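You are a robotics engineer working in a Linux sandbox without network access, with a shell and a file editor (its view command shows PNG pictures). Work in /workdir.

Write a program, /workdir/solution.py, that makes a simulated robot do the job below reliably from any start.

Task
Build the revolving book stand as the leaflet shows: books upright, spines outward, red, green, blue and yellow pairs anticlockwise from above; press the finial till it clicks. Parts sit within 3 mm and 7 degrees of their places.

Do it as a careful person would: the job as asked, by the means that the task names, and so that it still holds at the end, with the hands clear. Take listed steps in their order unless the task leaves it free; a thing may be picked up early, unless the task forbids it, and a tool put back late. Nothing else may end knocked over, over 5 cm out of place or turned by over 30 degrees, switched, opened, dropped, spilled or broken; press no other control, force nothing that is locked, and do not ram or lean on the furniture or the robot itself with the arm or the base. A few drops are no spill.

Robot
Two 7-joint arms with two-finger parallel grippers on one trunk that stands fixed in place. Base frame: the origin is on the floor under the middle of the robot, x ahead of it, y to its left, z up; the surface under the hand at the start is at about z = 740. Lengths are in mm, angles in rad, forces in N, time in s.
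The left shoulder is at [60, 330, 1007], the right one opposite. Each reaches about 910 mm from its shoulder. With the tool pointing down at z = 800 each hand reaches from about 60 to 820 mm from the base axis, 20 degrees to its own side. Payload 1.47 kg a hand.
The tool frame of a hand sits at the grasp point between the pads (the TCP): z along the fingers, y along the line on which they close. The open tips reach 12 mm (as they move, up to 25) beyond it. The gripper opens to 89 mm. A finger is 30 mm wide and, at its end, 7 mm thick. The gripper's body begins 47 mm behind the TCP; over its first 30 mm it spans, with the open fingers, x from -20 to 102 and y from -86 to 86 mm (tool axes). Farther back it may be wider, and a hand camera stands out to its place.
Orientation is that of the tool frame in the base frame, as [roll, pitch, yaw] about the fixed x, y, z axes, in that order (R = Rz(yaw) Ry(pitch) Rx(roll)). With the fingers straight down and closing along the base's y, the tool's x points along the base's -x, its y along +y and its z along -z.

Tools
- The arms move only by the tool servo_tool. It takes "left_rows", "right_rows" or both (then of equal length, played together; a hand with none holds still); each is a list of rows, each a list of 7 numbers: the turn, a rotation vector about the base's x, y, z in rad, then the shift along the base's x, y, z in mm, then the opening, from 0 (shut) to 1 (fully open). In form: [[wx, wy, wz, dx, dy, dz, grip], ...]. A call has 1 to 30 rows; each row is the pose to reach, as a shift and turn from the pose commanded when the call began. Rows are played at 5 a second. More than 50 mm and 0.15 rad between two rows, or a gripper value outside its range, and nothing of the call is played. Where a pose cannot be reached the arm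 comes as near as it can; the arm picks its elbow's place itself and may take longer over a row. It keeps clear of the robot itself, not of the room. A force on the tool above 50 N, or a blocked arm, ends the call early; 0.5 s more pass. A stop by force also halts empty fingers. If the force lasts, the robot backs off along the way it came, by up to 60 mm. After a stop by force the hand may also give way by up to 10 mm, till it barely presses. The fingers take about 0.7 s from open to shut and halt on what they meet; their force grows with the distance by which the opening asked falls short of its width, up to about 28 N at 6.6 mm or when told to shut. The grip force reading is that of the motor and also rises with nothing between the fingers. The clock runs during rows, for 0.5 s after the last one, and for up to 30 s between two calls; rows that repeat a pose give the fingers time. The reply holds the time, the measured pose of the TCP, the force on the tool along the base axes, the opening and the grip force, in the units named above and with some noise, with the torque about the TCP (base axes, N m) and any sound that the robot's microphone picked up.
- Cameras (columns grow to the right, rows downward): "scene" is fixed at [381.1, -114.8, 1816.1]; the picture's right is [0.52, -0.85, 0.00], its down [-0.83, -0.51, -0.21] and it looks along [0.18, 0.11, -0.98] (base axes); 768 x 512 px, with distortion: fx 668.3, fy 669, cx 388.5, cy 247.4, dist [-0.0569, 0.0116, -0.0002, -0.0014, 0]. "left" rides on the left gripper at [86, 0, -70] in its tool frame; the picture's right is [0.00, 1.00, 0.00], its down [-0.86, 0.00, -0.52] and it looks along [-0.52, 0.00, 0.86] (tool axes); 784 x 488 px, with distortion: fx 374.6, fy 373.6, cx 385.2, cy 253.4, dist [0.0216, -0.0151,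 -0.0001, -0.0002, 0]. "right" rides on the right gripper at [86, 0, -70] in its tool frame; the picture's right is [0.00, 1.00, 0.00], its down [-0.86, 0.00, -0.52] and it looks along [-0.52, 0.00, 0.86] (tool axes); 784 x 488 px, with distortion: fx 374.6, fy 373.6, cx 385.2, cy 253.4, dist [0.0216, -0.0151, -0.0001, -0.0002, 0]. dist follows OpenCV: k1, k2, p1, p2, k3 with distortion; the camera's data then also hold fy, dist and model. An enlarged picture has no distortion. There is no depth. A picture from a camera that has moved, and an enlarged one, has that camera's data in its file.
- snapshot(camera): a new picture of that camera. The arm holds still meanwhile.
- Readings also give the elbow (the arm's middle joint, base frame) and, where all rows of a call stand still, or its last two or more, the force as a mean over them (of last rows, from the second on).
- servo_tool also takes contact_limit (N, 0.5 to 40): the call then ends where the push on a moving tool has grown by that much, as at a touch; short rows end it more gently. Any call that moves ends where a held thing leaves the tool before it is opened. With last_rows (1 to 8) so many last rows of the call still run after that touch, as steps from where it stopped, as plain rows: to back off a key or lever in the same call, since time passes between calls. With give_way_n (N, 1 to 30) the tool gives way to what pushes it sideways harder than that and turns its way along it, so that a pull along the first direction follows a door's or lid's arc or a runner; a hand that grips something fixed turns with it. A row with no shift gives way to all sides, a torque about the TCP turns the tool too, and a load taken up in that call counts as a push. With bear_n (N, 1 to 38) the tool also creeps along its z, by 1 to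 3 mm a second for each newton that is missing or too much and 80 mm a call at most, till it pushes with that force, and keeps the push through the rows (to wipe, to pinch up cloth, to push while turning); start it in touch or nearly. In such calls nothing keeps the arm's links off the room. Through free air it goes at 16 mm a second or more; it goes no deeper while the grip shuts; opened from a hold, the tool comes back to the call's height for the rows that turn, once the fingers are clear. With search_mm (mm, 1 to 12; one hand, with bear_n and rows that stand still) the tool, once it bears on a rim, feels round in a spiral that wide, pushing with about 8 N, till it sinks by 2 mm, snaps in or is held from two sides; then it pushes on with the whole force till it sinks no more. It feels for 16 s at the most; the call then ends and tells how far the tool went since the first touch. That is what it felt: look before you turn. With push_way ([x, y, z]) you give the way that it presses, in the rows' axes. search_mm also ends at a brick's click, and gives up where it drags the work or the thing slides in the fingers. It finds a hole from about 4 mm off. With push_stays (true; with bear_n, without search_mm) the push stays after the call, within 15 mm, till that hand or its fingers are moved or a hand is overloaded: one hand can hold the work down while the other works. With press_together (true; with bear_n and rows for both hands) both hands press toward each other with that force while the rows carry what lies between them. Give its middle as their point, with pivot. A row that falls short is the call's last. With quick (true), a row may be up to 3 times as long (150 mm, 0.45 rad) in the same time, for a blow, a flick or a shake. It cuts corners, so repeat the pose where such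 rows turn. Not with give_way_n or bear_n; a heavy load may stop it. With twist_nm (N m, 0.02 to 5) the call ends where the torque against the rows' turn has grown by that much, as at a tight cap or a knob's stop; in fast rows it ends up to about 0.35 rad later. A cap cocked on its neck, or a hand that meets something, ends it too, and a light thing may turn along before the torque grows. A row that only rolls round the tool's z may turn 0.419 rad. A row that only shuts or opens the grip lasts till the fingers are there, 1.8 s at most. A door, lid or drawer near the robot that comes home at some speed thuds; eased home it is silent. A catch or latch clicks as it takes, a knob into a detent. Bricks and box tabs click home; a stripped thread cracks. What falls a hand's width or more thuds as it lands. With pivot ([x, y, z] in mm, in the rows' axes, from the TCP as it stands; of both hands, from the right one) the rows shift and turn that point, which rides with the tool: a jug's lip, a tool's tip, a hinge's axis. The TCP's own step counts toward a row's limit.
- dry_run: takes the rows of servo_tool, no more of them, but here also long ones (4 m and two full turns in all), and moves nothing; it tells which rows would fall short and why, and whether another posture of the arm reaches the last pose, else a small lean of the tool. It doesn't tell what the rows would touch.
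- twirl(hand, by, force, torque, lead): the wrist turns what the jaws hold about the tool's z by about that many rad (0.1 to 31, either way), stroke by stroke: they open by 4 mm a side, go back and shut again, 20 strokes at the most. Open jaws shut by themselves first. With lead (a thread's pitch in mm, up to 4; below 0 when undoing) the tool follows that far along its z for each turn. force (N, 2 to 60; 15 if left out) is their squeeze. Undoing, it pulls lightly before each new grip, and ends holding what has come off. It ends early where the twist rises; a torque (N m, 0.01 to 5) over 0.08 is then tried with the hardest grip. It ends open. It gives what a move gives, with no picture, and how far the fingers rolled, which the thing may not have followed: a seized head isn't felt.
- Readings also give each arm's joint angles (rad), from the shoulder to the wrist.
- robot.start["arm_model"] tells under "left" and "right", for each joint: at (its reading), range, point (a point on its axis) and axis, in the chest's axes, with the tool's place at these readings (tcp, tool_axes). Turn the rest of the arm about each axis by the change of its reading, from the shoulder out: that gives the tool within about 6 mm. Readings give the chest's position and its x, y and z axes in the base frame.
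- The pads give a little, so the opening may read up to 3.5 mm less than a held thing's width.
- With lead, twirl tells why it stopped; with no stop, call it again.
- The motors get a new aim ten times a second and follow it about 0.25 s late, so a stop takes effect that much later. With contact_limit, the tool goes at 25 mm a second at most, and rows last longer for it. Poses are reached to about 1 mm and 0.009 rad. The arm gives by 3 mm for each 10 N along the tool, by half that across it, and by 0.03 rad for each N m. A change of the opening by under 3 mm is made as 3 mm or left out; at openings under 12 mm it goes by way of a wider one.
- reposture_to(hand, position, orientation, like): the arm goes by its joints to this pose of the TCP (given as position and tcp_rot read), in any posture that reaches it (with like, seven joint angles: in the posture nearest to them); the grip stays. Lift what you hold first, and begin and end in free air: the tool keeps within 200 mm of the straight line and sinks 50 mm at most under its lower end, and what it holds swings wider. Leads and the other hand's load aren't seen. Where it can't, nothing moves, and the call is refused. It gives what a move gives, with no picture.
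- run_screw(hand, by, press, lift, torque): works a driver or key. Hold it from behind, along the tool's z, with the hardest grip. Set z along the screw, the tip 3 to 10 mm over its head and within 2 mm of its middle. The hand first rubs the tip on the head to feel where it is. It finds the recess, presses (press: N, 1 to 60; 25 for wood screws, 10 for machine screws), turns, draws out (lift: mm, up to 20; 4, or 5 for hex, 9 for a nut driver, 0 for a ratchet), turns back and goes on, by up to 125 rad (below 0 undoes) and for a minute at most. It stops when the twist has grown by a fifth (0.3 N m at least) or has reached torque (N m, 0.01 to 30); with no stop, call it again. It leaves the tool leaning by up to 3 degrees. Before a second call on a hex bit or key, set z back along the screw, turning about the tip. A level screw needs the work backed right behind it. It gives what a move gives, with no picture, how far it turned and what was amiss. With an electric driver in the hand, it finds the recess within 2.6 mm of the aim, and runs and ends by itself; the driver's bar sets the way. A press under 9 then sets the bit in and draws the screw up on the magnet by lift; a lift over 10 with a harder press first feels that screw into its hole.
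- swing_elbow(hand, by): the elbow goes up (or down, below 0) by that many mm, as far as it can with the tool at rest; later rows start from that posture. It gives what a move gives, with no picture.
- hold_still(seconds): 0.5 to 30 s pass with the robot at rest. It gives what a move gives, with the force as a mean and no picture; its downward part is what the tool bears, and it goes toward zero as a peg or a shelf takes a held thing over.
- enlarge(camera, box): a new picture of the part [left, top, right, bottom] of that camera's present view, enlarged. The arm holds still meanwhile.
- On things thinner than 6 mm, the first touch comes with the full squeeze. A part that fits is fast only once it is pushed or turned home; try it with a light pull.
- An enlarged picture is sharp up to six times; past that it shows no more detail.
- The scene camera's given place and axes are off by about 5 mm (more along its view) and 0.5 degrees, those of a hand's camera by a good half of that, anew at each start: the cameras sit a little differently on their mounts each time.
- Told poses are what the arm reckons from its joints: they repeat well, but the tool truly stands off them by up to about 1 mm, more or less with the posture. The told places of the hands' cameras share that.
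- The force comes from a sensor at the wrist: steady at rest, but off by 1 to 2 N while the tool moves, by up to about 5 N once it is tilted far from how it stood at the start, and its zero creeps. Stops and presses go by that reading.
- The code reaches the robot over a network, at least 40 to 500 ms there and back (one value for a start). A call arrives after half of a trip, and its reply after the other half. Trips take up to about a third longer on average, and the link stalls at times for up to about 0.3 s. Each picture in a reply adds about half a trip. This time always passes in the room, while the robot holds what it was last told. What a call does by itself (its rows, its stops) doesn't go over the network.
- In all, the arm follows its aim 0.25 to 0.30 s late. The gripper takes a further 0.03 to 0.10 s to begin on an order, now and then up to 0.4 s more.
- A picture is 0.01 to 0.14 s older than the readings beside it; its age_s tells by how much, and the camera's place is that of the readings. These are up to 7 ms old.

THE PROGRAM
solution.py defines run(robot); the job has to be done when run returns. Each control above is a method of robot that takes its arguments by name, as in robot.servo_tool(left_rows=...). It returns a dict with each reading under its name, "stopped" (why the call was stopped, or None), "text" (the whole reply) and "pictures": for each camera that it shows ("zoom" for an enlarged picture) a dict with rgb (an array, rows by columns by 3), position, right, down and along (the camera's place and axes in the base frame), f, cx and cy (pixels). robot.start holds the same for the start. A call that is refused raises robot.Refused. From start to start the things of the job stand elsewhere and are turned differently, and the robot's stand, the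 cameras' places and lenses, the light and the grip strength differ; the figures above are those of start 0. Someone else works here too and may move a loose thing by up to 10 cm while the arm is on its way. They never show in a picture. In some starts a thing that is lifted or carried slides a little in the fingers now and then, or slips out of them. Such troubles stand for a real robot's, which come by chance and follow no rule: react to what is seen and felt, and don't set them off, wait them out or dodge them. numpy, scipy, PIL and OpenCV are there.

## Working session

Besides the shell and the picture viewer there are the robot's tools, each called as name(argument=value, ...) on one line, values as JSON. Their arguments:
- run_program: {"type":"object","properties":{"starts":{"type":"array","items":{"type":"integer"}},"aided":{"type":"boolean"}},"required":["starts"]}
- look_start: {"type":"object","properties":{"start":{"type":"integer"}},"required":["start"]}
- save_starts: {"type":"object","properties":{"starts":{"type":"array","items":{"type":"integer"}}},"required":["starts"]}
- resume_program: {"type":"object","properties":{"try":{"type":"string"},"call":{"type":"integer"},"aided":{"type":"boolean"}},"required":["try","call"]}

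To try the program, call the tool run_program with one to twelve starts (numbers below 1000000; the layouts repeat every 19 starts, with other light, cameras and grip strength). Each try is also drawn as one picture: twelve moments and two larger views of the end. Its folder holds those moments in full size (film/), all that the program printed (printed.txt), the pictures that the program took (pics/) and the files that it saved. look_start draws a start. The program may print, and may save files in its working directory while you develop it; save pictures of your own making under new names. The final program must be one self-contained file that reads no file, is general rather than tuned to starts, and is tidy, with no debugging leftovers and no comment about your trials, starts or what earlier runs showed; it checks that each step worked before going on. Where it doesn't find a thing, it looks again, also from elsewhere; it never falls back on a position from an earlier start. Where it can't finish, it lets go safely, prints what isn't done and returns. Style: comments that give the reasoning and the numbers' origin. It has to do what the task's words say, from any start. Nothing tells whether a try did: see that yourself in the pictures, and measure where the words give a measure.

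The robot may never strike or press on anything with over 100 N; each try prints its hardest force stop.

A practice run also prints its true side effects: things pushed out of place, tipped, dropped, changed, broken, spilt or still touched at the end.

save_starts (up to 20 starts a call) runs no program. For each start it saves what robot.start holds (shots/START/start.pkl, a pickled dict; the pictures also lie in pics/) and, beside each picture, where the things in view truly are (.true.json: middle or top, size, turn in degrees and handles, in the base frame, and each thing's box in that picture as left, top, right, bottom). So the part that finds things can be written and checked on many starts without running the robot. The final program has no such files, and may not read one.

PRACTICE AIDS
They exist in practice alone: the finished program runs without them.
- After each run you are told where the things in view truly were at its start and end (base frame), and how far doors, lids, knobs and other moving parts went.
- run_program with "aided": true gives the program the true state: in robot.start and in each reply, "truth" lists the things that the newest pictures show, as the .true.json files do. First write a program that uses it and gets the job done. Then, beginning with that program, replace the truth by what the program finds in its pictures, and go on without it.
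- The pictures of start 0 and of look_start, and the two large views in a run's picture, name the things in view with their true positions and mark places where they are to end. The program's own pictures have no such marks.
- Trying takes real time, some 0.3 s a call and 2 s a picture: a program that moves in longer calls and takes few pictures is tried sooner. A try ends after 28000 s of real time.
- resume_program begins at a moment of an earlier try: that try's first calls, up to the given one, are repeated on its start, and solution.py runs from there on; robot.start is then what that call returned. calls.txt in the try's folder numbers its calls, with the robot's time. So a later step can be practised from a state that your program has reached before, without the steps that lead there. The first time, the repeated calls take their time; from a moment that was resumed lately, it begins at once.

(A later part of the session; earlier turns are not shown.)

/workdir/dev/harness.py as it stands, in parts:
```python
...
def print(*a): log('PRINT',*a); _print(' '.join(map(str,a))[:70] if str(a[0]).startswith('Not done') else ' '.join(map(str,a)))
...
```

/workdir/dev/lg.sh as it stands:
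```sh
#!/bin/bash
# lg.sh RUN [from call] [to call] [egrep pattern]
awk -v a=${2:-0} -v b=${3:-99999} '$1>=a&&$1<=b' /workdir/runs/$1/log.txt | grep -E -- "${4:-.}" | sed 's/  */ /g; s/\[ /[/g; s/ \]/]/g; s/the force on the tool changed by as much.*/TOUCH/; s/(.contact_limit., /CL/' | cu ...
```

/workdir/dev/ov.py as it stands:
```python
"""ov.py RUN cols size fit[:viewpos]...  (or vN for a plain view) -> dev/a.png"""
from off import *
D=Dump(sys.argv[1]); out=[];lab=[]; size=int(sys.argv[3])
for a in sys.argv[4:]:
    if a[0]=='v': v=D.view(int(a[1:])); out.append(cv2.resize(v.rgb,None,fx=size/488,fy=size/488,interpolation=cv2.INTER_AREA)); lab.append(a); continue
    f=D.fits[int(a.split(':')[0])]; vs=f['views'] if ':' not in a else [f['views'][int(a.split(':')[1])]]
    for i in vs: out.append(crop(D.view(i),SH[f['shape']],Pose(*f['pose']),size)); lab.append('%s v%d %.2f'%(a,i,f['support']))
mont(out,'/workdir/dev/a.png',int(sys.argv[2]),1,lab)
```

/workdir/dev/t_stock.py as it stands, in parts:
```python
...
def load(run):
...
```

```bash
cd /workdir && sed -n 264,345p src/30_bench.py; sed -n 88,152p src/12_shapes.py
```

```text
    def see_posts(self, views):
        """A falling part can make a post jump in its hole and keel over. One with under half the usual
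        support of 0.7 counts as missing, and a missing one may lean any way out of an empty hole."""
        for seat in POST_SEATS:
            for post in self.built_at(POST, seat):
                if times_seen(post, views) > 1.5 and self.fit(post, views, 0.5, 0.5, 0.015, 0.015).support < 0.35:
                    self.built.remove(post)
            if (POST, None) in self.missing() and not self.built_at(POST, seat):
                self.hints.append(Thing(POST, self.deck.pose @ seat))
                for yaw, lean in itertools.product(np.arange(18) * PI / 9, (0.3, 0.6, 0.9)):
                    guess = self.deck.pose @ seat @ Pose(4 * UP, turn_z(yaw) @ turn([0, lean, 0]))
                    fit = best_fit(POST, guess, views, np.array([1.5, 1.5, 1.5, 0.1, 0.1, 0]), 2 * UP, self.others())
                    if fit.support > SEEN and norm(fit.step[:3]) < 5:
                        self.hints.append(Thing(POST, fit.pose))

    def view_from(self, hand, points, tool, opening):
        """Travels to a pose for a picture, drawing back from the leaflet if need be."""
        tool = hand.lifted(hand.within_reach(tool))
        while clearance(points, tool, opening) < 20:
            tool = tool.shifted([-10, 0, 5])
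        hand.travel(tool, opening=opening)

    def calibrate_on(self, hand, deck):
        """Looks at the lower deck from four sides and from one step back."""
        self.use(hand)
        bearing, height = hand.bearing(deck.pose.p), max(deck.pose.p[2] + 190, CROSSING + 25)
        fits = []
        for heading, back in ((-2.2, 0), (-0.7, 0), (0, 100), (0.8, 0), (2.3, 0)):
            place = at_height(deck.pose.p, height + back / 4) - back * turn_z(bearing)[:, 0]
            hand.travel(tool_pose(place, bearing + heading), opening=48)
            fits.append(self.fit(deck, [hand.look()], 5, 4, 0.01, 0.04))
            if fits[-1].support < 0.65:
                raise Trouble("the lower deck is not where it was seen")
            deck.pose = fits[-1].pose
        deck.pose, misfit = calibrate(hand, fits, DECK_SEAT if self.deck else TRAY)
        if misfit > 1.0:
            hand.mount = Pose()
            raise Trouble("the views of the lower deck disagree")

    # ----- Taking things up and putting them down -----

    def failures(self, tool, within):
        return sum(norm(tool.p - other.p) < within and tool.angle_to(other) < 0.4 for other in self.tried)

    def rate_grasps(self, hand, grasps, points, least_room=1.5):
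        """Those grasps that have room and have not failed twice, the best first, with their worth."""
        rated = []
        for grasp in grasps:
            room, tries = hand.room(points, grasp.shifted(UP * grasp.by_touch), grasp.opening), self.failures(grasp, 12)
            if room > least_room and tries < 2:
                rated.append((min(room, 12) + 4 * min(room, 2.5) - grasp.cost - 6 * tries - hand.strain(grasp)
                              - 1.2 * abs(hand.wrist(grasp) - hand.wrist()), grasp))
        return sorted(rated, key=lambda pair: -pair[0])

    def choose(self, hand, thing, grasps):
        """Settles on a grasp; True if it is one of `grasps`, not just one to move the thing by.
        One that the arm is said to fall short of is tried only when there is no other."""
        points, choices = self.obstacles(thing), []
        for kind, least_room in ((grasps, 1.5), (any_grasps, 0.5), (partial(askew_grasps, spindle=self.spindle), 0.5)):
            rated = self.rate_grasps(hand, kind(thing), points, least_room)
            rated = list(itertools.islice((pair for pair in rated if pair[1].find_way(points)), 20))
            if rated:
                self.trying = hand.best_of(rated, 20)
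                if hand.reaches(self.trying):
                    return kind is grasps
                choices.append((self.trying, kind is grasps))
        self.trying, wanted = choices[0] if choices else (None, False)
        return wanted

    def lost(self, thing):
        self.loose.remove(thing)
        self.doubted.append(thing.middle)
        return Trouble(f"the {thing.shape.name} is not where it was seen")

    def sight(self, hand, thing, grasps):
        """Looks closely from beside and then from just above the grasp. Where the two lines of sight
        cross is the thing's height. The closer look comes last, as things may be moved meanwhile."""
        points, eyes, lines = self.obstacles(thing), [], []
        for first in (True, False):
            self.choose(hand, thing, grasps)
            outward = np.arctan2(*(thing.middle - self.spindle)[1::-1]) + len(self.tried)
        self.cloud = np.vstack([circle((0, 0, z), r, 4 * int(r / 4 + 2))[:, :3]
                                for a, b in zip(self.profile, self.profile[1:])
                                for z, r in np.linspace(a, b, int(norm(b - a) / 7) + 2)])

    def outline(self, eye):
        r, _, z, dr, _, dz = self.flank.T
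        grazing = (r + dr / dz * (eye[2] - z)) / (np.hypot(eye[0], eye[1]) + 1e-9)
        samples = [self.edges]
        for side in (1, -1):
            a = np.arctan2(eye[1], eye[0]) + side * np.arccos(np.clip(grazing, -1, 1))
            c, s = np.cos(a), np.sin(a)
            samples.append(np.c_[r * c, r * s, z, dr * c, dr * s, dz][abs(grazing) < 1])
        samples = np.vstack(samples)
        way = eye - samples[:, :3]
        way /= np.linalg.norm(way, axis=1, keepdims=True)
        ray = samples[:, None, :3] + np.geomspace(0.7, 150, 40)[:, None] * way[:, None]
        bulk = np.interp(ray[..., 2], *self.profile.T, left=0, right=0)
        return samples[~(np.hypot(ray[..., 0], ray[..., 1]) < bulk - 0.1).any(1)]


FOOT = Turned("foot", "walnut", [(0, 70), (7.5, 70), (18, 55.5), (18.01, 4), (151, 4), (156, 2)],
              [(7.5, 70, 80), (156, 2, 16)],
              [((-x, -y, 0), (x, y, 13)) for x, y in ((69, 17), (61, 37), (50, 50), (37, 61), (17, 69))]
              + [((-4, -4, 13), (4, 4, 156))], 4)
RING = Turned("bearing ring", "brass", [(0, 18), (8, 18)], [(0, 18, 40), (8, 18, 60), (8, 4.4, 30)],
              [((-16, -16, 0), (16, 16, 8))], 3)
LOWER_DECK = Shape("lower deck", "walnut", [
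    fourfold(line((75, -75, 15), (75, 75, 15), 24), line((75, -75, 0), (75, 75, 0), 8),
             circle((HOLE_AT, HOLE_AT, 15), 4.25, 16),
             line((18, -10.75, 15), (70, -10.75, 15), 10), line((18, -16.25, 15), (70, -16.25, 15), 10),
             line((15.5, -15.5, 95), (15.5, 15.5, 95), 8)),
    circle((0, 0, 95), 4.55, 24)],
    [((-75, -75, 0), (75, 75, 15)), ((-15.5, -15.5, 15), (15.5, 15.5, 95))])
TOP_DECK = Shape("top deck", "walnut", [
    fourfold(line((75, -75, 8), (75, 75, 8), 24), line((75, -75, 0), (75, 75, 0), 8),
             circle((HOLE_AT, HOLE_AT, 8), 4.75, 20)),
    circle((0, 0, 22), 18, 30), circle((0, 0, 22), 4.4, 24)],
    [((-75, -75, 0), (75, 75, 8)), ((-13, -13, 8), (13, 13, 22))])
PARTITION_BOX = ((-25.85, -2.5, 0.1), (25.85, 2.5, 88.9))
PARTITION = Shape("partition", "pale", [box_edges(PARTITION_BOX, 5)], [PARTITION_BOX])
POST = Turned("post", "walnut",
              [(0, 2), (4, 3.9), (8, 3.9), (8.01, 6.7), (17, 6.7), (19, 4.8), (22, 6.3), (26, 4.6), (42, 6.2),
               (54, 6.2), (70, 4.7), (75, 6.3), (79, 4.8), (81, 6.7), (89, 6.7), (89.01, 3.9), (94, 3.9),
               (98.2, 2.2)],
              [(8.01, 6.7, 30), (89, 6.7, 36), (98.2, 2.2, 16)], [((-6.5, -6.5, 0), (6.5, 6.5, 98))], 2.5)
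LYING_POST = Pose(7 * UP, turn([0, PI / 2, 0])) @ Pose(-POST.middle)
FINIAL = Turned("finial", "brass", [(0, 11), (13, 11), (15.5, 5.8), (21, 9.7), (24, 9.9), (31, 4)],
                [(0, 11, 40), (0, 4.2, 20), (13, 11, 40), (31, 4, 12)], [((-10, -10, 0), (10, 10, 31))], 1.2)
FINIAL_DROOP = 0.11    # on its side it tips by this angle onto its bulb
# A book's spine faces its +x and bears a label near the top. The pages lie a little inside the covers.
BOOK = Shape("book", "white", [
    *[line((-25, y, z), (23, y, z), 8) for y in (-12.05, 12.05) for z in (0.3, 70.1)],
    *[line((-23, y, 69.2), (21, y, 69.2), 14) for y in (-9.85, 9.85)],
    *[line((x, -9.5, z), (x, 9.5, z), 10) for x, z in ((-23.5, 1.5), (-23.5, 68.5), (21.3, 69.2), (24.7, 0.5))],
    *[line((x, side * y, 0), (x, side * y, 70), 8)
      for x, y in ((-24.2, 9.7), (-24.9, 11.9), (22.8, 12.1)) for side in (-1, 1)],
    line((24.2, -11, 69.3), (24.2, 11, 69.3), 5),
    *[line((25, -8.6, z), (25, 8.6, z), 8) for z in (44.3, 60.3)],
    *[line((25, y, 44.3), (25, y, 60.3), 5) for y in (-8.6, 8.6)]],
    [((-23.2, -11.6, 1.4), (24.4, 11.6, 68.3))], bulk=[((-25, -12, 0), (25, 12, 70))])
BOOK_REVERSED = upright([-2.2, 0, 0], PI)    # turned end for end about the middle of its pages
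SAME_UPSIDE_DOWN = (RING, PARTITION, POST)
BROAD = (FOOT, LOWER_DECK, TOP_DECK)    # too broad to tip over, or to be turned over
WEIGHTS = {FOOT: 11.5, LOWER_DECK: 3.0, TOP_DECK: 1.7}    # N, by the wrist's sensor; the rest weigh under 1
```

```bash
cd /workdir && W=235 dev/lg.sh 055_start204 440 600 ' \. |STEP|PRINT|PICK|DRY|RESTOCK' | grep -v 'DRY.*reach' | awk '$1>=520' | head -90
```

```text
520 820 . r ser 4 [-139. -51.1 38.1] -> [341.9, -226.3, 1014.9] F [0.3, 0.7, 0.1] o 12.80 j357 [-1.17 2.83 2.59] 
521 821 . r swi 1 [0 0 0] -> [342.0, -227.4, 1015.0] F [0.3, 0.4, -0.3] o 12.80 j357 [-1.12 2.9 2.5] 
523 822 . r ser 2 [-0.3 -0.1 0.3] -> [342.0, -227.4, 1015.0] F [0.4, 0.4, -0.4] o 12.80 j357 [-1.12 2.9 2.5] 
524 824 . r swi 1 [0 0 0] -> [341.8, -227.2, 1015.2] F [0.3, 0.3, -0.3] o 12.80 j357 [-0.91 3.02 2.35] 
525 826 . r ser 8 [240.2 90.3 -64.1] -> [478.8, -175.8, 978.0] F [0.4, 0.0, -0.2] o 12.80 j357 [-2.11 2.38 2.77] 
526 827 . r ser 7 [103.1 39.6 -26.9] CL8) -> [480.2, -176.0, 976.9] F [0.2, 0.2, -0.4] o 12.80 j357 [-2.11 2.37 2.77] 
526 827 PRINT post 4, attempt 12: the right arm fell short of its aim
526 827 PRINT Not done: post 4, red book 1, red book 2, green book 1, green book 2, blue book 1, blue book 2, yellow book 1, yellow book 2, checking the posts, checking yellow book 2, checking yellow book 1, checking blue book 2, check
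527 828 . l ser 2 [0. 0. 0.] -> [299.9, 569.8, 1059.5] F [0.2, 0.1, 0.4] o 16.80 j357 [-0.42 -0.21 -0.57] 
528 830 . r ser 4 [-138.5 -50.8 38.3] -> [341.5, -226.3, 1014.4] F [0.2, 0.3, -0.3] o 12.80 j357 [-1.16 2.84 2.58] 
529 831 . r swi 1 [0 0 0] -> [341.6, -226.8, 1015.7] F [0.5, 0.3, -0.5] o 12.80 j357 [-1.08 2.93 2.46] 
531 832 . r ser 2 [0.2 -0.5 0.8] -> [342.1, -227.5, 1015.6] F [0.5, 0.4, -0.5] o 12.80 j357 [-1.08 2.93 2.47] 
532 833 . r swi 1 [0 0 0] -> [342.0, -227.5, 1015.6] F [0.5, 0.4, -0.3] o 12.80 j357 [-1.08 2.93 2.47] 
533 836 . r ser 8 [240.1 90.7 -64.2] -> [479.6, -175.3, 978.5] F [0.4, 0.2, -0.5] o 12.80 j357 [-2.1 2.38 2.77] 
534 836 . r ser 7 [102.3 39.1 -27.4] CL8) -> [480.7, -175.7, 977.6] F [0.3, 0.5, -0.6] o 12.80 j357 [-2.1 2.38 2.77] 
534 836 PRINT clearing the right hand: the right arm fell short of its aim
535 839 . r ser 7 [0. 0. -9.] CL4.0) -> [480.8, -175.7, 968.1] F [0.8, 0.5, -0.5] o 12.80 j357 [-2.11 2.37 2.78] 
536 843 . r ser 20 [0. 0. -98.3] CL8.0) -> [480.4, -175.4, 870.0] F [0.3, 0.7, -0.4] o 12.80 j357 [-2.15 2.29 2.89] 
537 845 . r ser 19 [0. 0. -93.4] CL8.0) -> [480.7, -175.4, 858.0] F [-0.1, -0.6, 1.5] o 12.80 j357 [-2.15 2.27 2.91] {'stopped': "stopped in row 5 (right hand): TOUCH
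538 846 . r ser 1 [0. 0. 0.] -> [480.7, -175.4, 858.0] F [0.3, 0.2, -0.2] o 22.80 j357 [-2.15 2.27 2.91] 
539 848 . r ser 4 [0. 0. 91.] -> [481.1, -176.0, 949.2] F [0.6, 0.4, -0.5] o 22.80 j357 [-2.06 2.32 2.83] 
540 849 . r ser 4 [-139.1 -51. 58.] -> [342.0, -226.2, 1006.8] F [0.5, 0.3, -0.5] o 22.80 j357 [-1.2 2.79 2.63] 
541 850 . r swi 1 [0 0 0] -> [342.0, -226.5, 1006.9] F [0.3, 0.6, -0.3] o 22.80 j357 [-1.18 2.87 2.53] 
542 855 . r rep 1 [0 0 0] -> [341.7, -227.4, 1006.9] F [0.4, 0.7, -0.3] o 22.80 j357 [-0.01 -0.01 -0.93] 
543 858 . r ser 11 [-41.7 -343.3 53.] -> [299.5, -570.3, 1059.4] F [0.3, 0.8, -0.5] o 22.80 j357 [-0.44 -0.22 -0.56] 
```

```bash
cd /workdir && W=235 dev/lg.sh 055_start204 420 470 ' \. |STEP|PRINT|PICK|DRY|RESTOCK|efus' | head -60; grep -n "Refused\|except" dev/harness.py; sed -n '455,460p;520,523p' runs/055_start204/calls.txt
```

```text
420 675 DRY 6 [-0.4 -0.2 -1.6 95.8 47. -190.1 1.] every row is in reach
421 675 DRY 6 [-0.4 -0.2 -1.6 95.8 47. -190.1 1.] every row is in reach
422 675 DRY 6 [-0.4 -0.2 -1.6 95.8 47. -190.1 1.] every row is in reach
423 675 DRY 6 [-0.4 -0.2 -1.6 95.8 47. -190.1 1.] every row is in reach
424 693 . r ser 13 [50.1 50.9 -14.] -> [536.5, -132.6, 945.8] F [0.1, 0.3, -0.1] o 22.40 j357 [0.14 -0.02 -0.89] 
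426 693 DRY 4 [-0.4 0.1 -0. 45.8 -3.7 -175.5 0.3] every row is in reach
427 693 DRY 4 [-0.4 0.1 -0. 45.8 -3.7 -175.5 0.3] every row is in reach
428 695 . r ser 3 [43.4 -12.1 -0.] -> [579.9, -145.1, 946.0] F [0.1, 0.3, -0.3] o 22.40 j357 [0.12 -0.03 -0.93] 
429 697 . r ser 4 [-0. 0. -97.2] -> [579.3, -144.9, 848.9] F [0.0, 0.3, 0.0] o 22.40 j357 [0.12 -0.06 -0.91] 
431 697 DRY 4 [-0.4 0.1 0. 2.1 8.1 -78.6 0.3] every row is in reach
432 697 DRY 4 [-0.4 0.1 0. 2.1 8.1 -78.6 0.3] every row is in reach
432 697 PICK post [568.91 -181.75 746.7] yaw 74.07 lean [15.93 74.07] up [-1. -0. 0.] bottom 740.00 grasp [581.74 -136.82 770.19] yaw -105.93 lean [-6.86 -24.72] w 13.40 room 6.78 cost 8.52 set 1.12
433 699 . r ser 4 [0. 0. 97.2] -> [579.3, -144.8, 946.6] F [0.0, 0.1, -0.2] o 22.40 j357 [0.13 -0.04 -0.92] 
434 701 . r ser 5 [2.2 8.1 3.9] -> [581.3, -137.0, 950.7] F [0.1, 0.3, -0.2] o 22.40 j357 [0.08 -0.36 -0.73] 
435 702 . r swi 1 [0 0 0] -> [581.3, -137.1, 950.6] F [0.3, 0.4, -0.1] o 22.40 j357 [0.09 -0.36 -0.73] 
436 707 . r ser 20 [0. 0. -98.6] CL5) -> [581.6, -137.2, 851.4] F [0.3, 0.2, -0.4] o 22.40 j357 [0.04 -0.35 -0.67] 
437 710 . r ser 12 [0. 0. -59.1] CL5) -> [581.7, -136.9, 791.7] F [0.2, 0.0, -0.2] o 22.40 j357 [0.04 -0.36 -0.63] 
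438 712 . r ser 5 [0. 0. -22.2] CL5) -> [581.9, -136.3, 770.3] F [0.1, 0.2, 0.0] o 22.40 j357 [0.04 -0.37 -0.62] 
439 713 . r ser 1 [0. 0. 0.] -> [581.8, -136.4, 769.9] F [0.1, 0.3, -0.3] o 13.20 j357 [0.04 -0.37 -0.62] 
441 714 . r ser 2 [0. 0. 4.] -> [581.7, -136.8, 774.5] F [0.3, 0.6, -0.5] o 13.20 j357 [0.04 -0.37 -0.62] 
442 716 . r ser 2 [0. 0. 8.] -> [581.5, -136.9, 781.6] F [0.3, 0.3, -0.5] o 13.20 j357 [0.04 -0.36 -0.63] 
443 717 . r ser 3 [0. 0. 15.9] -> [581.7, -136.6, 797.7] F [0.0, 0.1, -0.2] o 13.20 j357 [0.04 -0.36 -0.64] 
444 717 DRY 7 [1.2 -1.1 -0.7 -77.3 -65.8 22.3 0.] every row is in reach
445 719 . r ser 5 [0. 0. 153.] -> [581.7, -137.1, 951.5] F [-0.1, 0.6, -0.3] o 13.20 j357 [0.05 -0.34 -0.74] 
446 720 . r swi 1 [0 0 0] -> [581.7, -137.2, 951.0] F [0.0, 0.6, -0.4] o 13.20 j357 [0.05 -0.34 -0.74] 
447 724 . r ser 14 [-77.3 -65.7 17.3] -> [504.0, -202.4, 967.9] F [0.1, 0.3, -0.3] o 13.20 j357 [0.1 2.76 -2.79] 
448 725 . r swi 1 [0 0 0] -> [504.0, -202.6, 968.6] F [0.2, 0.5, -0.3] o 13.20 j357 [0.1 2.76 -2.79] 
449 726 . r ser 2 [0.1 -0. -38.] -> [504.2, -202.2, 930.0] F [0.3, 0.5, 0.0] o 13.20 j357 [0.2 2.82 -2.85] 
452 728 . r ser 5 [5.8 -6.7 -84.1] -> [513.7, -208.8, 852.7] F [1.0, 0.8, 12.8] o 13.20 j357 [0.2 2.88 -3.] 
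452 728 PRINT post 4, attempt 2: the right arm met something
453 730 . r ser 4 [0. 0. 115.9] -> [510.5, -209.0, 962.4] F [0.2, 0.4, -0.3] o 13.20 j357 [0.2 2.69 -2.71] 
454 731 . r swi 1 [0 0 0] -> [510.4, -208.9, 962.1] F [0.3, 0.4, -0.4] o 13.20 j357 [0.2 2.69 -2.71] 
455 732 . r ser 2 [3.2 0.2 6.2] CL8) -> [513.8, -209.4, 968.4] F [0.3, 0.4, -0.5] o 13.20 j357 [0.18 2.65 -2.66] 
456 735 . r ser 8 [-163.9 -43.7 46.6] -> [349.2, -252.5, 1015.5] F [0.3, 0.5, -0.1] o 13.20 j357 [-1.18 2.65 -2.65] 
457 736 . r swi 1 [0 0 0] -> [349.5, -252.7, 1015.4] F [0.5, 0.3, -0.2] o 13.20 j357 [-1.1 2.92 -2.98] 
459 738 . r ser 2 [0.7 -0.1 -0.3] -> [349.6, -252.9, 1015.3] F [0.1, 0.4, -0.3] o 13.20 j357 [-1.1 2.92 -2.98] 
460 738 . r swi 1 [0 0 0] -> [349.6, -252.9, 1015.3] F [-0.1, 0.4, -0.4] o 13.20 j357 [-1.1 2.92 -2.98] 
461 743 . r ser 20 [119. 59.7 -32.9] -> [470.0, -192.4, 982.3] F [-0.1, 0.4, -0.3] o 13.20 j357 [-1.83 2.71 -0.07] 
462 747 . r ser 20 [113. 56.7 -31.2] -> [541.9, -157.0, 961.4] F [0.1, 0.4, -0.5] o 13.20 j357 [-1.87 1.9 2.04] 
463 748 . r ser 8 [40. 20.8 -10.3] CL8) -> [541.7, -158.6, 960.4] F [0.1, 0.4, -0.3] o 13.20 j357 [-1.87 1.9 2.05] 
463 748 PRINT post 4, attempt 3: the right arm fell short of its aim
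464 749 . r ser 6 [-199.1 -70.8 54.8] -> [342.7, -228.8, 1015.1] F [0.2, 0.3, -0.1] o 13.20 j357 [-1.15 2.5 2.09] 
465 751 . r swi 1 [0 0 0] -> [342.8, -228.4, 1015.7] F [0.0, 0.3, -0.3] o 13.20 j357 [-1.07 2.93 1.54] 
467 752 . r ser 2 [-0.1 -0.6 0.1] -> [343.0, -229.4, 1015.6] F [-0.1, 0.2, 0.0] o 13.20 j357 [-1.07 2.93 1.54] 
468 753 . r swi 1 [0 0 0] -> [342.9, -229.4, 1015.6] F [-0.1, 0.1, 0.0] o 13.20 j357 [-1.07 2.93 1.54] 
469 756 . r ser 9 [239.2 93.2 -64.2] -> [493.8, -171.4, 973.8] F [0.3, 0.5, -0.3] o 13.20 j357 [-2.03 2.24 2.52] 
470 757 . r ser 6 [88.1 35.2 -22.7] CL8) -> [494.2, -171.9, 973.6] F [0.2, 0.2, -0.3] o 13.20 j357 [-2.03 2.24 2.51] 
470 757 PRINT post 4, attempt 4: the right arm fell short of its aim
9:    def __init__(s,r): s.r=r; s.start=r.start; s.Refused=r.Refused
16:            except Exception as e: log('REFUSED',n,e); raise
455 732.3 s servo_tool
456 734.8 s servo_tool
457 736.1 s swing_elbow
458 737.5 s servo_tool
459 738.5 s swing_elbow
460 743.2 s servo_tool
520 832.0 s servo_tool
521 833.1 s swing_elbow
522 835.5 s servo_tool
523 836.5 s servo_tool
```

```bash
cd /workdir && W=400 dev/lg.sh 055_start204 420 545 'REFUSED' | head -3; grep -l REFUSED runs/*/log.txt | head -20; grep -h REFUSED runs/*/log.txt | cut -d' ' -f3- | sed 's/[0-9.]\+/N/g' | sort | uniq -c | sort -rn | cut -c1-260 | head; W=200 dev/lg.sh 055_start204 370 419 ' \. |STEP|PRINT|PICK|RESTOCK' | tail -32; python3 - <<'E'
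import pickle,glob
s=pickle.load(open(sorted(glob.glob('shots/*/start.pkl'))[0],'rb'))
m=s['arm_model']['right']
print({k:v for k,v in m.items() if k!='joints'} if isinstance(m,dict) else m)
for j in m['joints']: print(j)
E
```

```text
458 736 REFUSED reposture_to it found no way there; nothing moved
466 751 REFUSED reposture_to it found no way there; nothing moved
473 760 REFUSED reposture_to it found no way there; nothing moved
runs/009_start0/log.txt
runs/011_start11/log.txt
runs/011_start2/log.txt
runs/013_start32/log.txt
runs/023_start75/log.txt
runs/055_start204/log.txt
     22 REFUSED reposture_to it found no way there; nothing moved
379 622 . r ser 1 [-0. -0. -0.] -> [423.2, -284.9, 977.2] F [0.4, 0.3, -0.6] o 13.20 j357 [0.65 0.31 2.09] 
380 623 . r swi 1 [0 0 0] -> [423.2, -284.7, 977.0] F [0.4, 0.1, -0.4] o 13.20 j357 [0.49 0.22 2.16] 
381 624 . r ser 4 [-28.5 91. 0.] -> [394.2, -193.8, 976.8] F [0.6, 0.2, -0.5] o 13.20 j357 [0.63 0.31 2.35] 
384 627 . r ser 5 [-6.3 -6.1 -84.3] -> [387.7, -199.8, 892.8] F [0.3, 0.2, -0.3] o 13.20 j357 [0.7 0.33 2.36] 
387 629 . r ser 2 [6.5 6.3 -15.] -> [394.9, -192.8, 878.1] F [0.3, 0.0, -0.2] o 13.20 j357 [0.74 0.3 2.4] 
388 630 . r ser 1 [0.1 -0.3 0.] -> [395.4, -193.8, 878.0] F [0.4, 0.2, 0.0] o 13.20 j357 [0.74 0.3 2.4] 
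389 632 . r ser 6 [0. 0. -7.1] CL4) -> [395.5, -193.6, 870.8] F [0.2, 0.3, -0.4] o 13.20 j357 [0.75 0.29 2.4] 
390 634 . r ser 6 [0. 0. -7.9] CL4) -> [396.0, -193.6, 866.5] F [0.6, -0.1, 0.5] o 13.20 j357 [0.76 0.28 2.41] {'stopped': "stopped in row 6 (right hand): TOUCH
391 635 . r ser 1 [0. 0. 0.] -> [395.9, -193.6, 866.4] F [0.3, -0.1, -0.4] o 28.10 j357 [0.76 0.28 2.41] 
392 636 . r ser 3 [0. 0. 79.7] -> [395.1, -193.6, 945.7] F [0.5, 0.1, -0.2] o 28.10 j357 [0.66 0.31 2.37] 
394 638 . r ser 3 [-35.3 27.9 0.2] -> [360.0, -166.0, 945.8] F [0.4, 0.1, -0.2] o 28.10 j357 [0.68 0.38 2.41] 
395 638 STEP post 4
396 640 . r swi 1 [0 0 0] -> [360.1, -165.6, 946.2] F [0.4, 0.0, -0.3] o 28.10 j357 [0.27 0.14 2.62] 
397 642 . r ser 6 [9.2 -194.1 -0.2] -> [368.9, -359.8, 945.6] F [0.4, 0.2, -0.3] o 28.10 j357 [0.05 0.03 2.76] 
399 644 . r ser 2 [9.3 -42.8 0.] -> [378.0, -403.0, 946.3] F [0.5, 0.3, -0.2] o 28.10 j357 [-0.04 -0.02 2.67] 
400 645 . r ser 3 [0. 0. -47.6] -> [378.0, -402.4, 898.9] F [0.4, 0.0, -0.2] o 28.10 j357 [-0.04 -0.02 2.67] 
401 645 PICK post [381.39 -402.8 750.03] yaw 0.00 lean [-0.74 -0.15] up [0.01 0. 1.] bottom 750.00 grasp [380.17 -403.05 844.96] yaw 15.00 lean [0.74 0.15] w 13.00 room 13.97 cost 0.00 set 0.00
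402 647 . r ser 2 [2.1 -0.4 -12.] -> [380.4, -402.9, 886.5] F [0.5, 0.2, -0.3] o 28.10 j357 [-0.04 -0.01 2.66] 
403 649 . r ser 9 [-0.1 -0. -41.5] CL5) -> [380.5, -403.1, 844.8] F [0.3, 0.1, 0.1] o 28.10 j357 [-0.04 -0.01 2.66] 
404 650 . r ser 1 [0. 0. 0.] -> [380.3, -403.1, 844.5] F [0.3, 0.3, -0.1] o 12.80 j357 [-0.04 -0.01 2.66] 
406 652 . r ser 2 [-0. 0. 4.] -> [380.5, -403.0, 848.9] F [0.3, 0.2, -0.5] o 12.80 j357 [-0.04 -0.01 2.66] 
407 653 . r ser 2 [-0. 0. 8.] -> [380.5, -402.9, 857.0] F [0.0, 0.2, -0.4] o 12.80 j357 [-0.04 -0.01 2.66] 
408 654 . r ser 3 [-0. 0. 16.] -> [380.1, -403.0, 872.7] F [0.3, -0.1, -0.6] o 12.80 j357 [-0.04 -0.01 2.66] 
409 656 . r ser 3 [0. 0. 53.3] -> [379.7, -403.0, 926.5] F [0.3, 0.0, -0.3] o 12.80 j357 [-0.03 -0.01 2.66] 
410 660 . r ser 18 [59.9 115.5 51.] -> [439.9, -288.1, 977.4] F [0.3, 0.0, -0.6] o 12.80 j357 [-0.15 -0.04 0.69] 
411 662 . r ser 4 [84.7 92.9 -0.1] -> [524.9, -193.7, 976.4] F [0.3, -0.1, -0.6] o 0.00 j357 [-0.07 0.01 0.81] {'stopped': 'stopped in row 4 (right hand): the held thing left the tool; the commanded p
411 662 PRINT post 4, attempt 1: the post slipped out of the fingers
412 664 . r ser 10 [-5.6 -39.6 -16.4] -> [519.1, -233.3, 960.5] F [0.2, 0.4, -0.4] o 88.80 j357 [-0.1 0. 1.92] 
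414 668 . r ser 12 [45. 32.4 -0.1] -> [564.0, -201.1, 960.3] F [0.3, 0.0, -0.3] o 88.80 j357 [-0.02 0. 0.43] 
416 672 . r ser 13 [-30.9 46.3 -0.] -> [533.5, -154.3, 960.1] F [0.0, -0.2, -0.2] o 88.80 j357 [0.13 -0.02 -0.99] 
418 675 . r ser 12 [-47.2 -29.1 -0.] -> [485.7, -184.1, 960.1] F [-0.2, 0.3, -0.4] o 88.80 j357 [0.14 0.01 -2.57] 
419 675 RESTOCK missing [] 3 post [569. -182. 746.] 74 up [-1. -0. 0.]; yellow book [464. -346. 747.] -179; blue book [556. -288. 747.] 178; green book [646. -453. 736.] -84; blue book [503. -467. 747
{'at': [0.7456, -0.13928, -0.23405, 1.98269, -0.03368, 1.29416, -2.61869], 'range': [[-3.05433, 3.05433], [-2.02458, 2.05949], [-3.05433, 3.05433], [-0.05236, 3.15905], [-3.05433, 3.05433], [-1.65806, 3.10669], [-3.05433, 3.05433]], 'point': [[60.0, -330.0, 0.0], [60.0, -330.0, 0.0], [30.1, -357.6, 290.2], [75.5, -332.2, 297.3], [380.6, -159.4, 278.3], [380.6, -159.4, 278.3], [446.5, -121.4, 181.4]], 'axis': [[0.0, 0.0, 1.0], [-0.6785, 0.7346, 0.0], [-0.102, -0.0942, 0.9903], [-0.4912, 0.8704, 0.0322], [0.8335, 0.4805, -0.2728], [-0.4995, 0.8663, -0.0002], [0.0005, 0.0, -1.0]], 'slides': [False, False, False, False, False, False, False], 'tcp': [446.6, -121.4, 31.6], 'tool_axes': [[-1.0, -0.0001, -0.0005], [-0.0001, 1.0, 0.0], [0.0005, 0.0, -1.0]]}Traceback (most recent call last):
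  File "<stdin>", line 5, in <module>
KeyError: 'joints'
```

```bash
cd /workdir && ls dev/x_*; cat dev/mk.sh dev/go.sh; cat dev/drive.py; sed -n 1,45p dev/harness.py; grep -n "^45[01] .*fit#" runs/055_start204/log.txt | cut -c1-170 | tail -3
```

```text
dev/x_askew.py
dev/x_flip.py
dev/x_old.py
dev/x_part.py
dev/x_resync.py
dev/x_rim.py
dev/x_room.py
#!/bin/bash
# concatenates src/*.py (and any extra files) into solution.py
cd /workdir; python3 - "$@" <<'P'
import sys,glob
parts=[open(f).read().strip('\n') for f in sorted(glob.glob('src/*.py'))+sys.argv[1:]]
s='\n\n\n'.join(parts)+'\n'
compile(s,'solution.py','exec')
open('solution.py','w').write(s)
open('dev/sol.py','w').write('\n\n\n'.join(parts[:len(parts)-len(sys.argv)+1])+'\n')
P
#!/bin/bash
# go.sh [stop step name] [checkpoint file] : builds the logging version
cd /workdir; python3 - "$@" <<'Q'
import sys,base64,os
a=sys.argv[1:]+['','']
open('dev/_cfg.py','w').write('_SKIP=%r\n_STOP=%r\n_CK=%r\n'%(os.environ.get('SKIP','@'),a[0],base64.b64encode(open(a[1],'rb').read()).decode() if a[1] else ''))
Q
dev/mk.sh dev/_cfg.py dev/harness.py dev/drive.py
import re as _re, io as _io, zlib as _zl
_SH={s.name:s for s in (FOOT,RING,LOWER_DECK,TOP_DECK,PARTITION,POST,FINIAL,BOOK,LEAFLET,*TRAYS)}
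class _P(_pk.Pickler):
    def persistent_id(s,o):
        if isinstance(o,Shape): return o.name
        if isinstance(o,_Spy): return 'robot'
def _vget(s):
    d=dict(s.__dict__); d.pop('smooth'); d.pop('masks',None); d['rgb']=cv2.imencode('.jpg',s.rgb,[1,95])[1]; return d
def _vset(s,d):
    s.__dict__.update(d); s.rgb=cv2.imdecode(d['rgb'],1); s.smooth=cv2.GaussianBlur(s.rgb.astype(np.float32),(0,0),0.9); s.masks={}
View.__getstate__=_vget; View.__setstate__=_vset
import sys as _sys, types as _ty
_m=_ty.ModuleType('_ck'); _sys.modules['_ck']=_m
for _c in (Job,Hand,View,Pose,Thing,Grasp,Table): _c.__module__='_ck'; setattr(_m,_c.__name__,_c)
def _wrap(cls,name,show):
    f=getattr(cls,name)
    def g(s,*a,**k):
        r=f(s,*a,**k); log(name.upper(),*show(s,r,*a)); return r
    setattr(cls,name,g)
_wrap(Bench,'restock',lambda s,r,*a:['missing',[(k.name,c) for k,c in s.missing() if k in a[2]],len(s.table.fixtures),'; '.join('%s %s %.0f%s'%(t,t.pose.p.round(),np.degrees(t.pose.yaw),'' if t.stands else ' up %s'%t.pose.R[2]) for t in s.loose[::-1] if t.shape in a[2])])
_pick=Bench.pick
def _pick2(s,h,t):
    g=s.trying
    log('PICK',t,ps(t.pose),'up',t.pose.R[2],'bottom',float(t.bottom),*(['grasp',ps(g),'w',float(g.width),'room',float(h.room(s.obstacles(t),g,g.opening)),'cost',float(g.cost),'set',float(g.set_tilt)] if g else []))
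    return _pick(s,h,t)
Bench.pick=_pick2
_wrap(Job,'see_finial',lambda s,r,*a:[float(r)])
_wrap(Bench,'calibrate_on',lambda s,r,h,d:[h.mount.p,np.degrees(turn_vector(h.mount.R))])
_sl=Bench.see_load
def _sl2(s,h):
    was=h.held
    try: _sl(s,h)
    finally: log('SEE_LOAD',h.thing,'n',len(h.trace.edges),'moved',h.held.p-was.p,np.degrees(turn_vector(h.held.R@was.R.T)))
Bench.see_load=_sl2
_wrap(Hand,'lower',lambda s,r,*a:[s.thing,r,s.thing.pose.p,float(a[0])])
_wrap(Hand,'settle',lambda s,r,*a:[ps(a[0].inverse()@s.thing.pose)])
_wrap(Job,'see_book',lambda s,r,*a:[ps(r)])
_att=Job.attempt
def _attempt(s,name,hand,step):
    if name==_STOP: raise SystemExit
    if _re.search(_SKIP,name): return True
    log('STEP',name)
    tr=s.__dict__.pop('troubles')
    b=_io.BytesIO(); _P(b).dump((s,name,_N[0])); open('ck_%d.pkl'%_N[0],'wb').write(b.getvalue())
    s.troubles=tr
    return _att(s,name,hand,step)
Job.attempt=_attempt
def run(robot):
    robot=_Spy(robot)
    if _CK:
        class U(_pk.Unpickler):
            def persistent_load(s,i): return robot if i=='robot' else _SH[i]
        import base64
        job,first,_N[0]=U(_io.BytesIO(base64.b64decode(_CK))).load()
        job.troubles=Trouble,robot.Refused,ValueError,IndexError,cv2.error
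    else: job,first=Job(robot),None
    try:
        steps=list(job.steps()); k=[n for n,_,_ in steps].index(first) if first else 0
        if hasattr(job,'work'): job.work(steps[k:])
        else:
            for st in steps[k:]: job.attempt(*st)
    except SystemExit: pass
    except Trouble as t: print(t)
    except Exception: print(_tb.format_exc()[-700:])
    _dump([job.left,job.right])
_cal=calibrate
def calibrate(*a):
    r=_cal(*a); log('MISFIT',r[1]); return r
Hand.stuck=False
import pickle as _pk, time as _time, os as _os, traceback as _tb
np.set_printoptions(precision=2,suppress=True,linewidth=200)
_PLAN=[]; _RNG=[]; _JOB=[]; _LOG=[]; _VIEWS=[]; _CROPS=[]; _N=[0]; _T=[0.0]; _TRUTH=[None]; _FITS=[]
def log(*a):
    _LOG.append('%d %.0f '%(_N[0],_T[0])+' '.join(('%.2f'%x if isinstance(x,float) else str(x)) for x in a))
    open('log.txt','a').write(_LOG[-1]+'\n')
def ps(p): return '%s yaw %.2f lean %s'%(p.p,np.degrees(p.yaw),np.degrees(np.arcsin(np.clip(p.R[:2,2],-1,1))))
class _Spy:
    def __init__(s,r): s.r=r; s.start=r.start; s.Refused=r.Refused
    def __getattr__(s,n):
        f=getattr(s.r,n)
        def g(**k):
            _N[0]+=1
            try:
                r=f(**k)
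            except Exception as e: log('REFUSED',n,e); raise
            _T[0]=r.get('clock',_T[0])
            if r.get('truth'): _TRUTH[0]=r['truth']
            if n in('servo_tool','reposture_to','swing_elbow'):
                side=k.get('hand') or ('left' if 'left_rows' in k else 'right'); rows=k.get(side+'_rows',[[0]*7])
                opt={a:b for a,b in k.items() if a in('contact_limit','bear_n','search_mm','give_way_n')}
                ex={a:b for a,b in r.items() if not(a.startswith(('left','right','chest')) or a in('clock','text','pictures','truth')) and b}
                log('  .',side[0],n[:3],len(rows),np.round(rows[-1][3:6],1),*opt.items(),'->',r[side+'_position'],'F',r[side+'_ft_force'],'o',r[side+'_opening'],'j357',np.array(r[side+'_joint angles'])[[2,4,6]],ex or '')
            if n=='dry_run': log('DRY',len(list(k.values())[0]),np.round(list(k.values())[0][-1],1),r['text'][:150])
            return r
        return g
_vi=View.__init__
def _vinit(s,pic,hand):
    _vi(s,pic,hand); s.n=len(_VIEWS)
    _VIEWS.append(dict(side=hand.side,call=_N[0],jpg=cv2.imencode('.jpg',np.ascontiguousarray(pic['rgb'],np.uint8),[1,98,cv2.IMWRITE_JPEG_SAMPLING_FACTOR,cv2.IMWRITE_JPEG_SAMPLING_FACTOR_444])[1],pic={k:v for k,v in pic.items() if k!='rgb'},tool=(hand.pose.p,hand.pose.R),opening=hand.opening,truth=_TRUTH[0],load=hand.thing and (hand.thing.shape.name,hand.thing.pose.p,hand.thing.pose.R)))
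View.__init__=_vinit
_bf=best_fit
def best_fit(shape,guess,views,spread,about=(0,0,0),screens=()):
    f=_bf(shape,guess,views,spread,about,screens)
    log('fit#%d'%len(_FITS),shape.name,[getattr(v,'n',-1) for v in views],'s=%.2f'%f.support,ps(f.pose),'step',f.step[:3],np.degrees(f.step[3:]))
    _FITS.append(dict(shape=shape.name,guess=(guess.p,guess.R),pose=(f.pose.p,f.pose.R),views=[getattr(v,'n',-1) for v in views],spread=spread,about=about,support=f.support,screens=[(t.shape.name,t.pose.p,t.pose.R) for t in screens]))
    return f
_print=print
def print(*a): log('PRINT',*a); _print(' '.join(map(str,a))[:70] if str(a[0]).startswith('Not done') else ' '.join(map(str,a)))
def _dump(hands):
    _pk.dump(dict(views=_VIEWS,fits=_FITS,mount={h.side:(h.mount.p,h.mount.R) for h in hands},balance={h.side:h.balance for h in hands}),open('dump.pkl','wb'))
930:450 726 fit#523 post [124] s=0.90 [ 526.15 -193.45  882.13] yaw 22.11 lean [0.04 0.32] step [ 0.29 -0.    0.05] [ 0.   -0.42 -0.  ]
931:450 726 fit#524 post [124] s=0.74 [ 526.11 -193.43  882.78] yaw 22.11 lean [-0.2   0.11] step [-0.   -0.03 -0.  ] [ 0.11 -0.   -0.  ]
933:451 726 fit#525 lower deck [125] s=0.93 [ 460.7  -128.57  765.63] yaw -0.39 lean [0.11 0.17] step [-0.64 -0.12 -0.09] [-0.09  0.26 -0.04]
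```

```bash
cd /workdir && cat > solution.py <<'E'
import numpy as np
def run(robot):
    s=robot.start
    def show(r): print(r['right_position'],r['right_tcp_rot'],r['right_joint angles'],r['right_elbow'],r['right_opening'],r.get('clock'),r['stopped'] if 'stopped' in r else '')
    show(s)
    q=list(s['right_joint angles'])
    for like in ([q[0],q[1],0,q[3],0,-q[5],q[6]+np.pi], [q[0],0,0,2,0,1,0]):
        try:
            r=robot.reposture_to(hand='right',position=s['right_position'],orientation=s['right_tcp_rot'],like=[float(a) for a in like]); show(r)
        except robot.Refused as e: print('refused',e)
    print(robot.dry_run(right_rows=[[0,0,0,5,-6,-60,0],[0,0,0,5,-6,-122,0],[0,0,0,0,0,-150,0]])['text'])
E
python3 dev/ov.py 055_start204 2 700 v121 v123 v124 v125
```

```text
(no output)
```

resume_program(try="055_start204", call=447)

```text
start 204: the program ran to its end; ended at 725 s after 3 calls; force stops 0; side effects: stand post2 is still touched; picture: runs/056_start204/film.png
truly, at the start (base frame, mm): weighted foot middle [476.0, -157.0, 818.0], turned 88.0 degrees; bearing ring middle [568.0, 13.0, 752.0], turned 88.0 degrees; lower deck middle [568.0, 193.0, 795.0], turned -90.0 degrees; top deck middle [402.0, 193.0, 759.0], turned -90.0 degrees; partition middle [355.0, 45.0, 792.0], turned -90.0 degrees; turned post middle [380.0, -291.0, 799.0], turned -90.0 degrees; miniature book middle [553.0, -330.0, 783.0], turned 101.0 degrees; miniature book middle [354.0, -539.0, 775.0], turned -159.0 degrees; partition middle [397.0, 45.0, 792.0], turned -90.0 degrees; turned post middle [380.0, -347.0, 799.0], turned -90.0 degrees; miniature book middle [463.0, -288.0, 783.0], turned -94.0 degrees; miniature book middle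 [645.0, -452.0, 775.0], turned 7.0 degrees; partition middle [439.0, 45.0, 792.0], turned -90.0 degrees; turned post middle [380.0, -403.0, 799.0], turned -90.0 degrees; miniature book middle [502.0, -467.0, 783.0], turned -90.0 degrees; miniature book middle [555.0, -288.0, 783.0], turned -92.0 degrees
truly, at the end (base frame, mm): weighted foot middle [461.0, -128.0, 818.0], turned 86.0 degrees; bearing ring middle [462.0, -128.0, 762.0], turned 96.0 degrees; lower deck middle [461.0, -128.0, 813.0], turned -90.0 degrees; top deck middle [402.0, 193.0, 759.0], turned -90.0 degrees; partition middle [447.0, -172.0, 816.0], turned -91.0 degrees; turned post middle [397.0, -63.0, 821.0], turned 22.0 degrees; miniature book middle [553.0, -330.0, 783.0], turned 101.0 degrees; miniature book middle [354.0, -539.0, 775.0], turned -159.0 degrees; partition middle [475.0, -85.0, 815.0], turned 90.0 degrees; turned post middle [526.0, -64.0, 821.0], turned -67.0 degrees; miniature book middle [645.0, -452.0, 775.0], turned 7.0 degrees; partition middle [504.0, -142.0, 816.0], turned -1.0 degrees; turned post middle [526.0, -194.0, 971.0], turned 50.0 degrees; miniature book middle [502.0, -467.0, 783.0], turned -90.0 degrees; miniature book middle [555.0, -288.0, 783.0], turned -92.0 degrees; partition middle [417.0, -114.0, 815.0], turned -1.0 degrees
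[504.0, -202.6, 967.9] [3.138, -1.122, 0.388] [0.188, -0.323, 0.103, 2.595, 2.761, 0.274, -2.787] [16.1, -332.9, 1301.0] 13.2 723.8 None
refused it found no way there; nothing moved
refused it found no way there; nothing moved
every row is in reach
```

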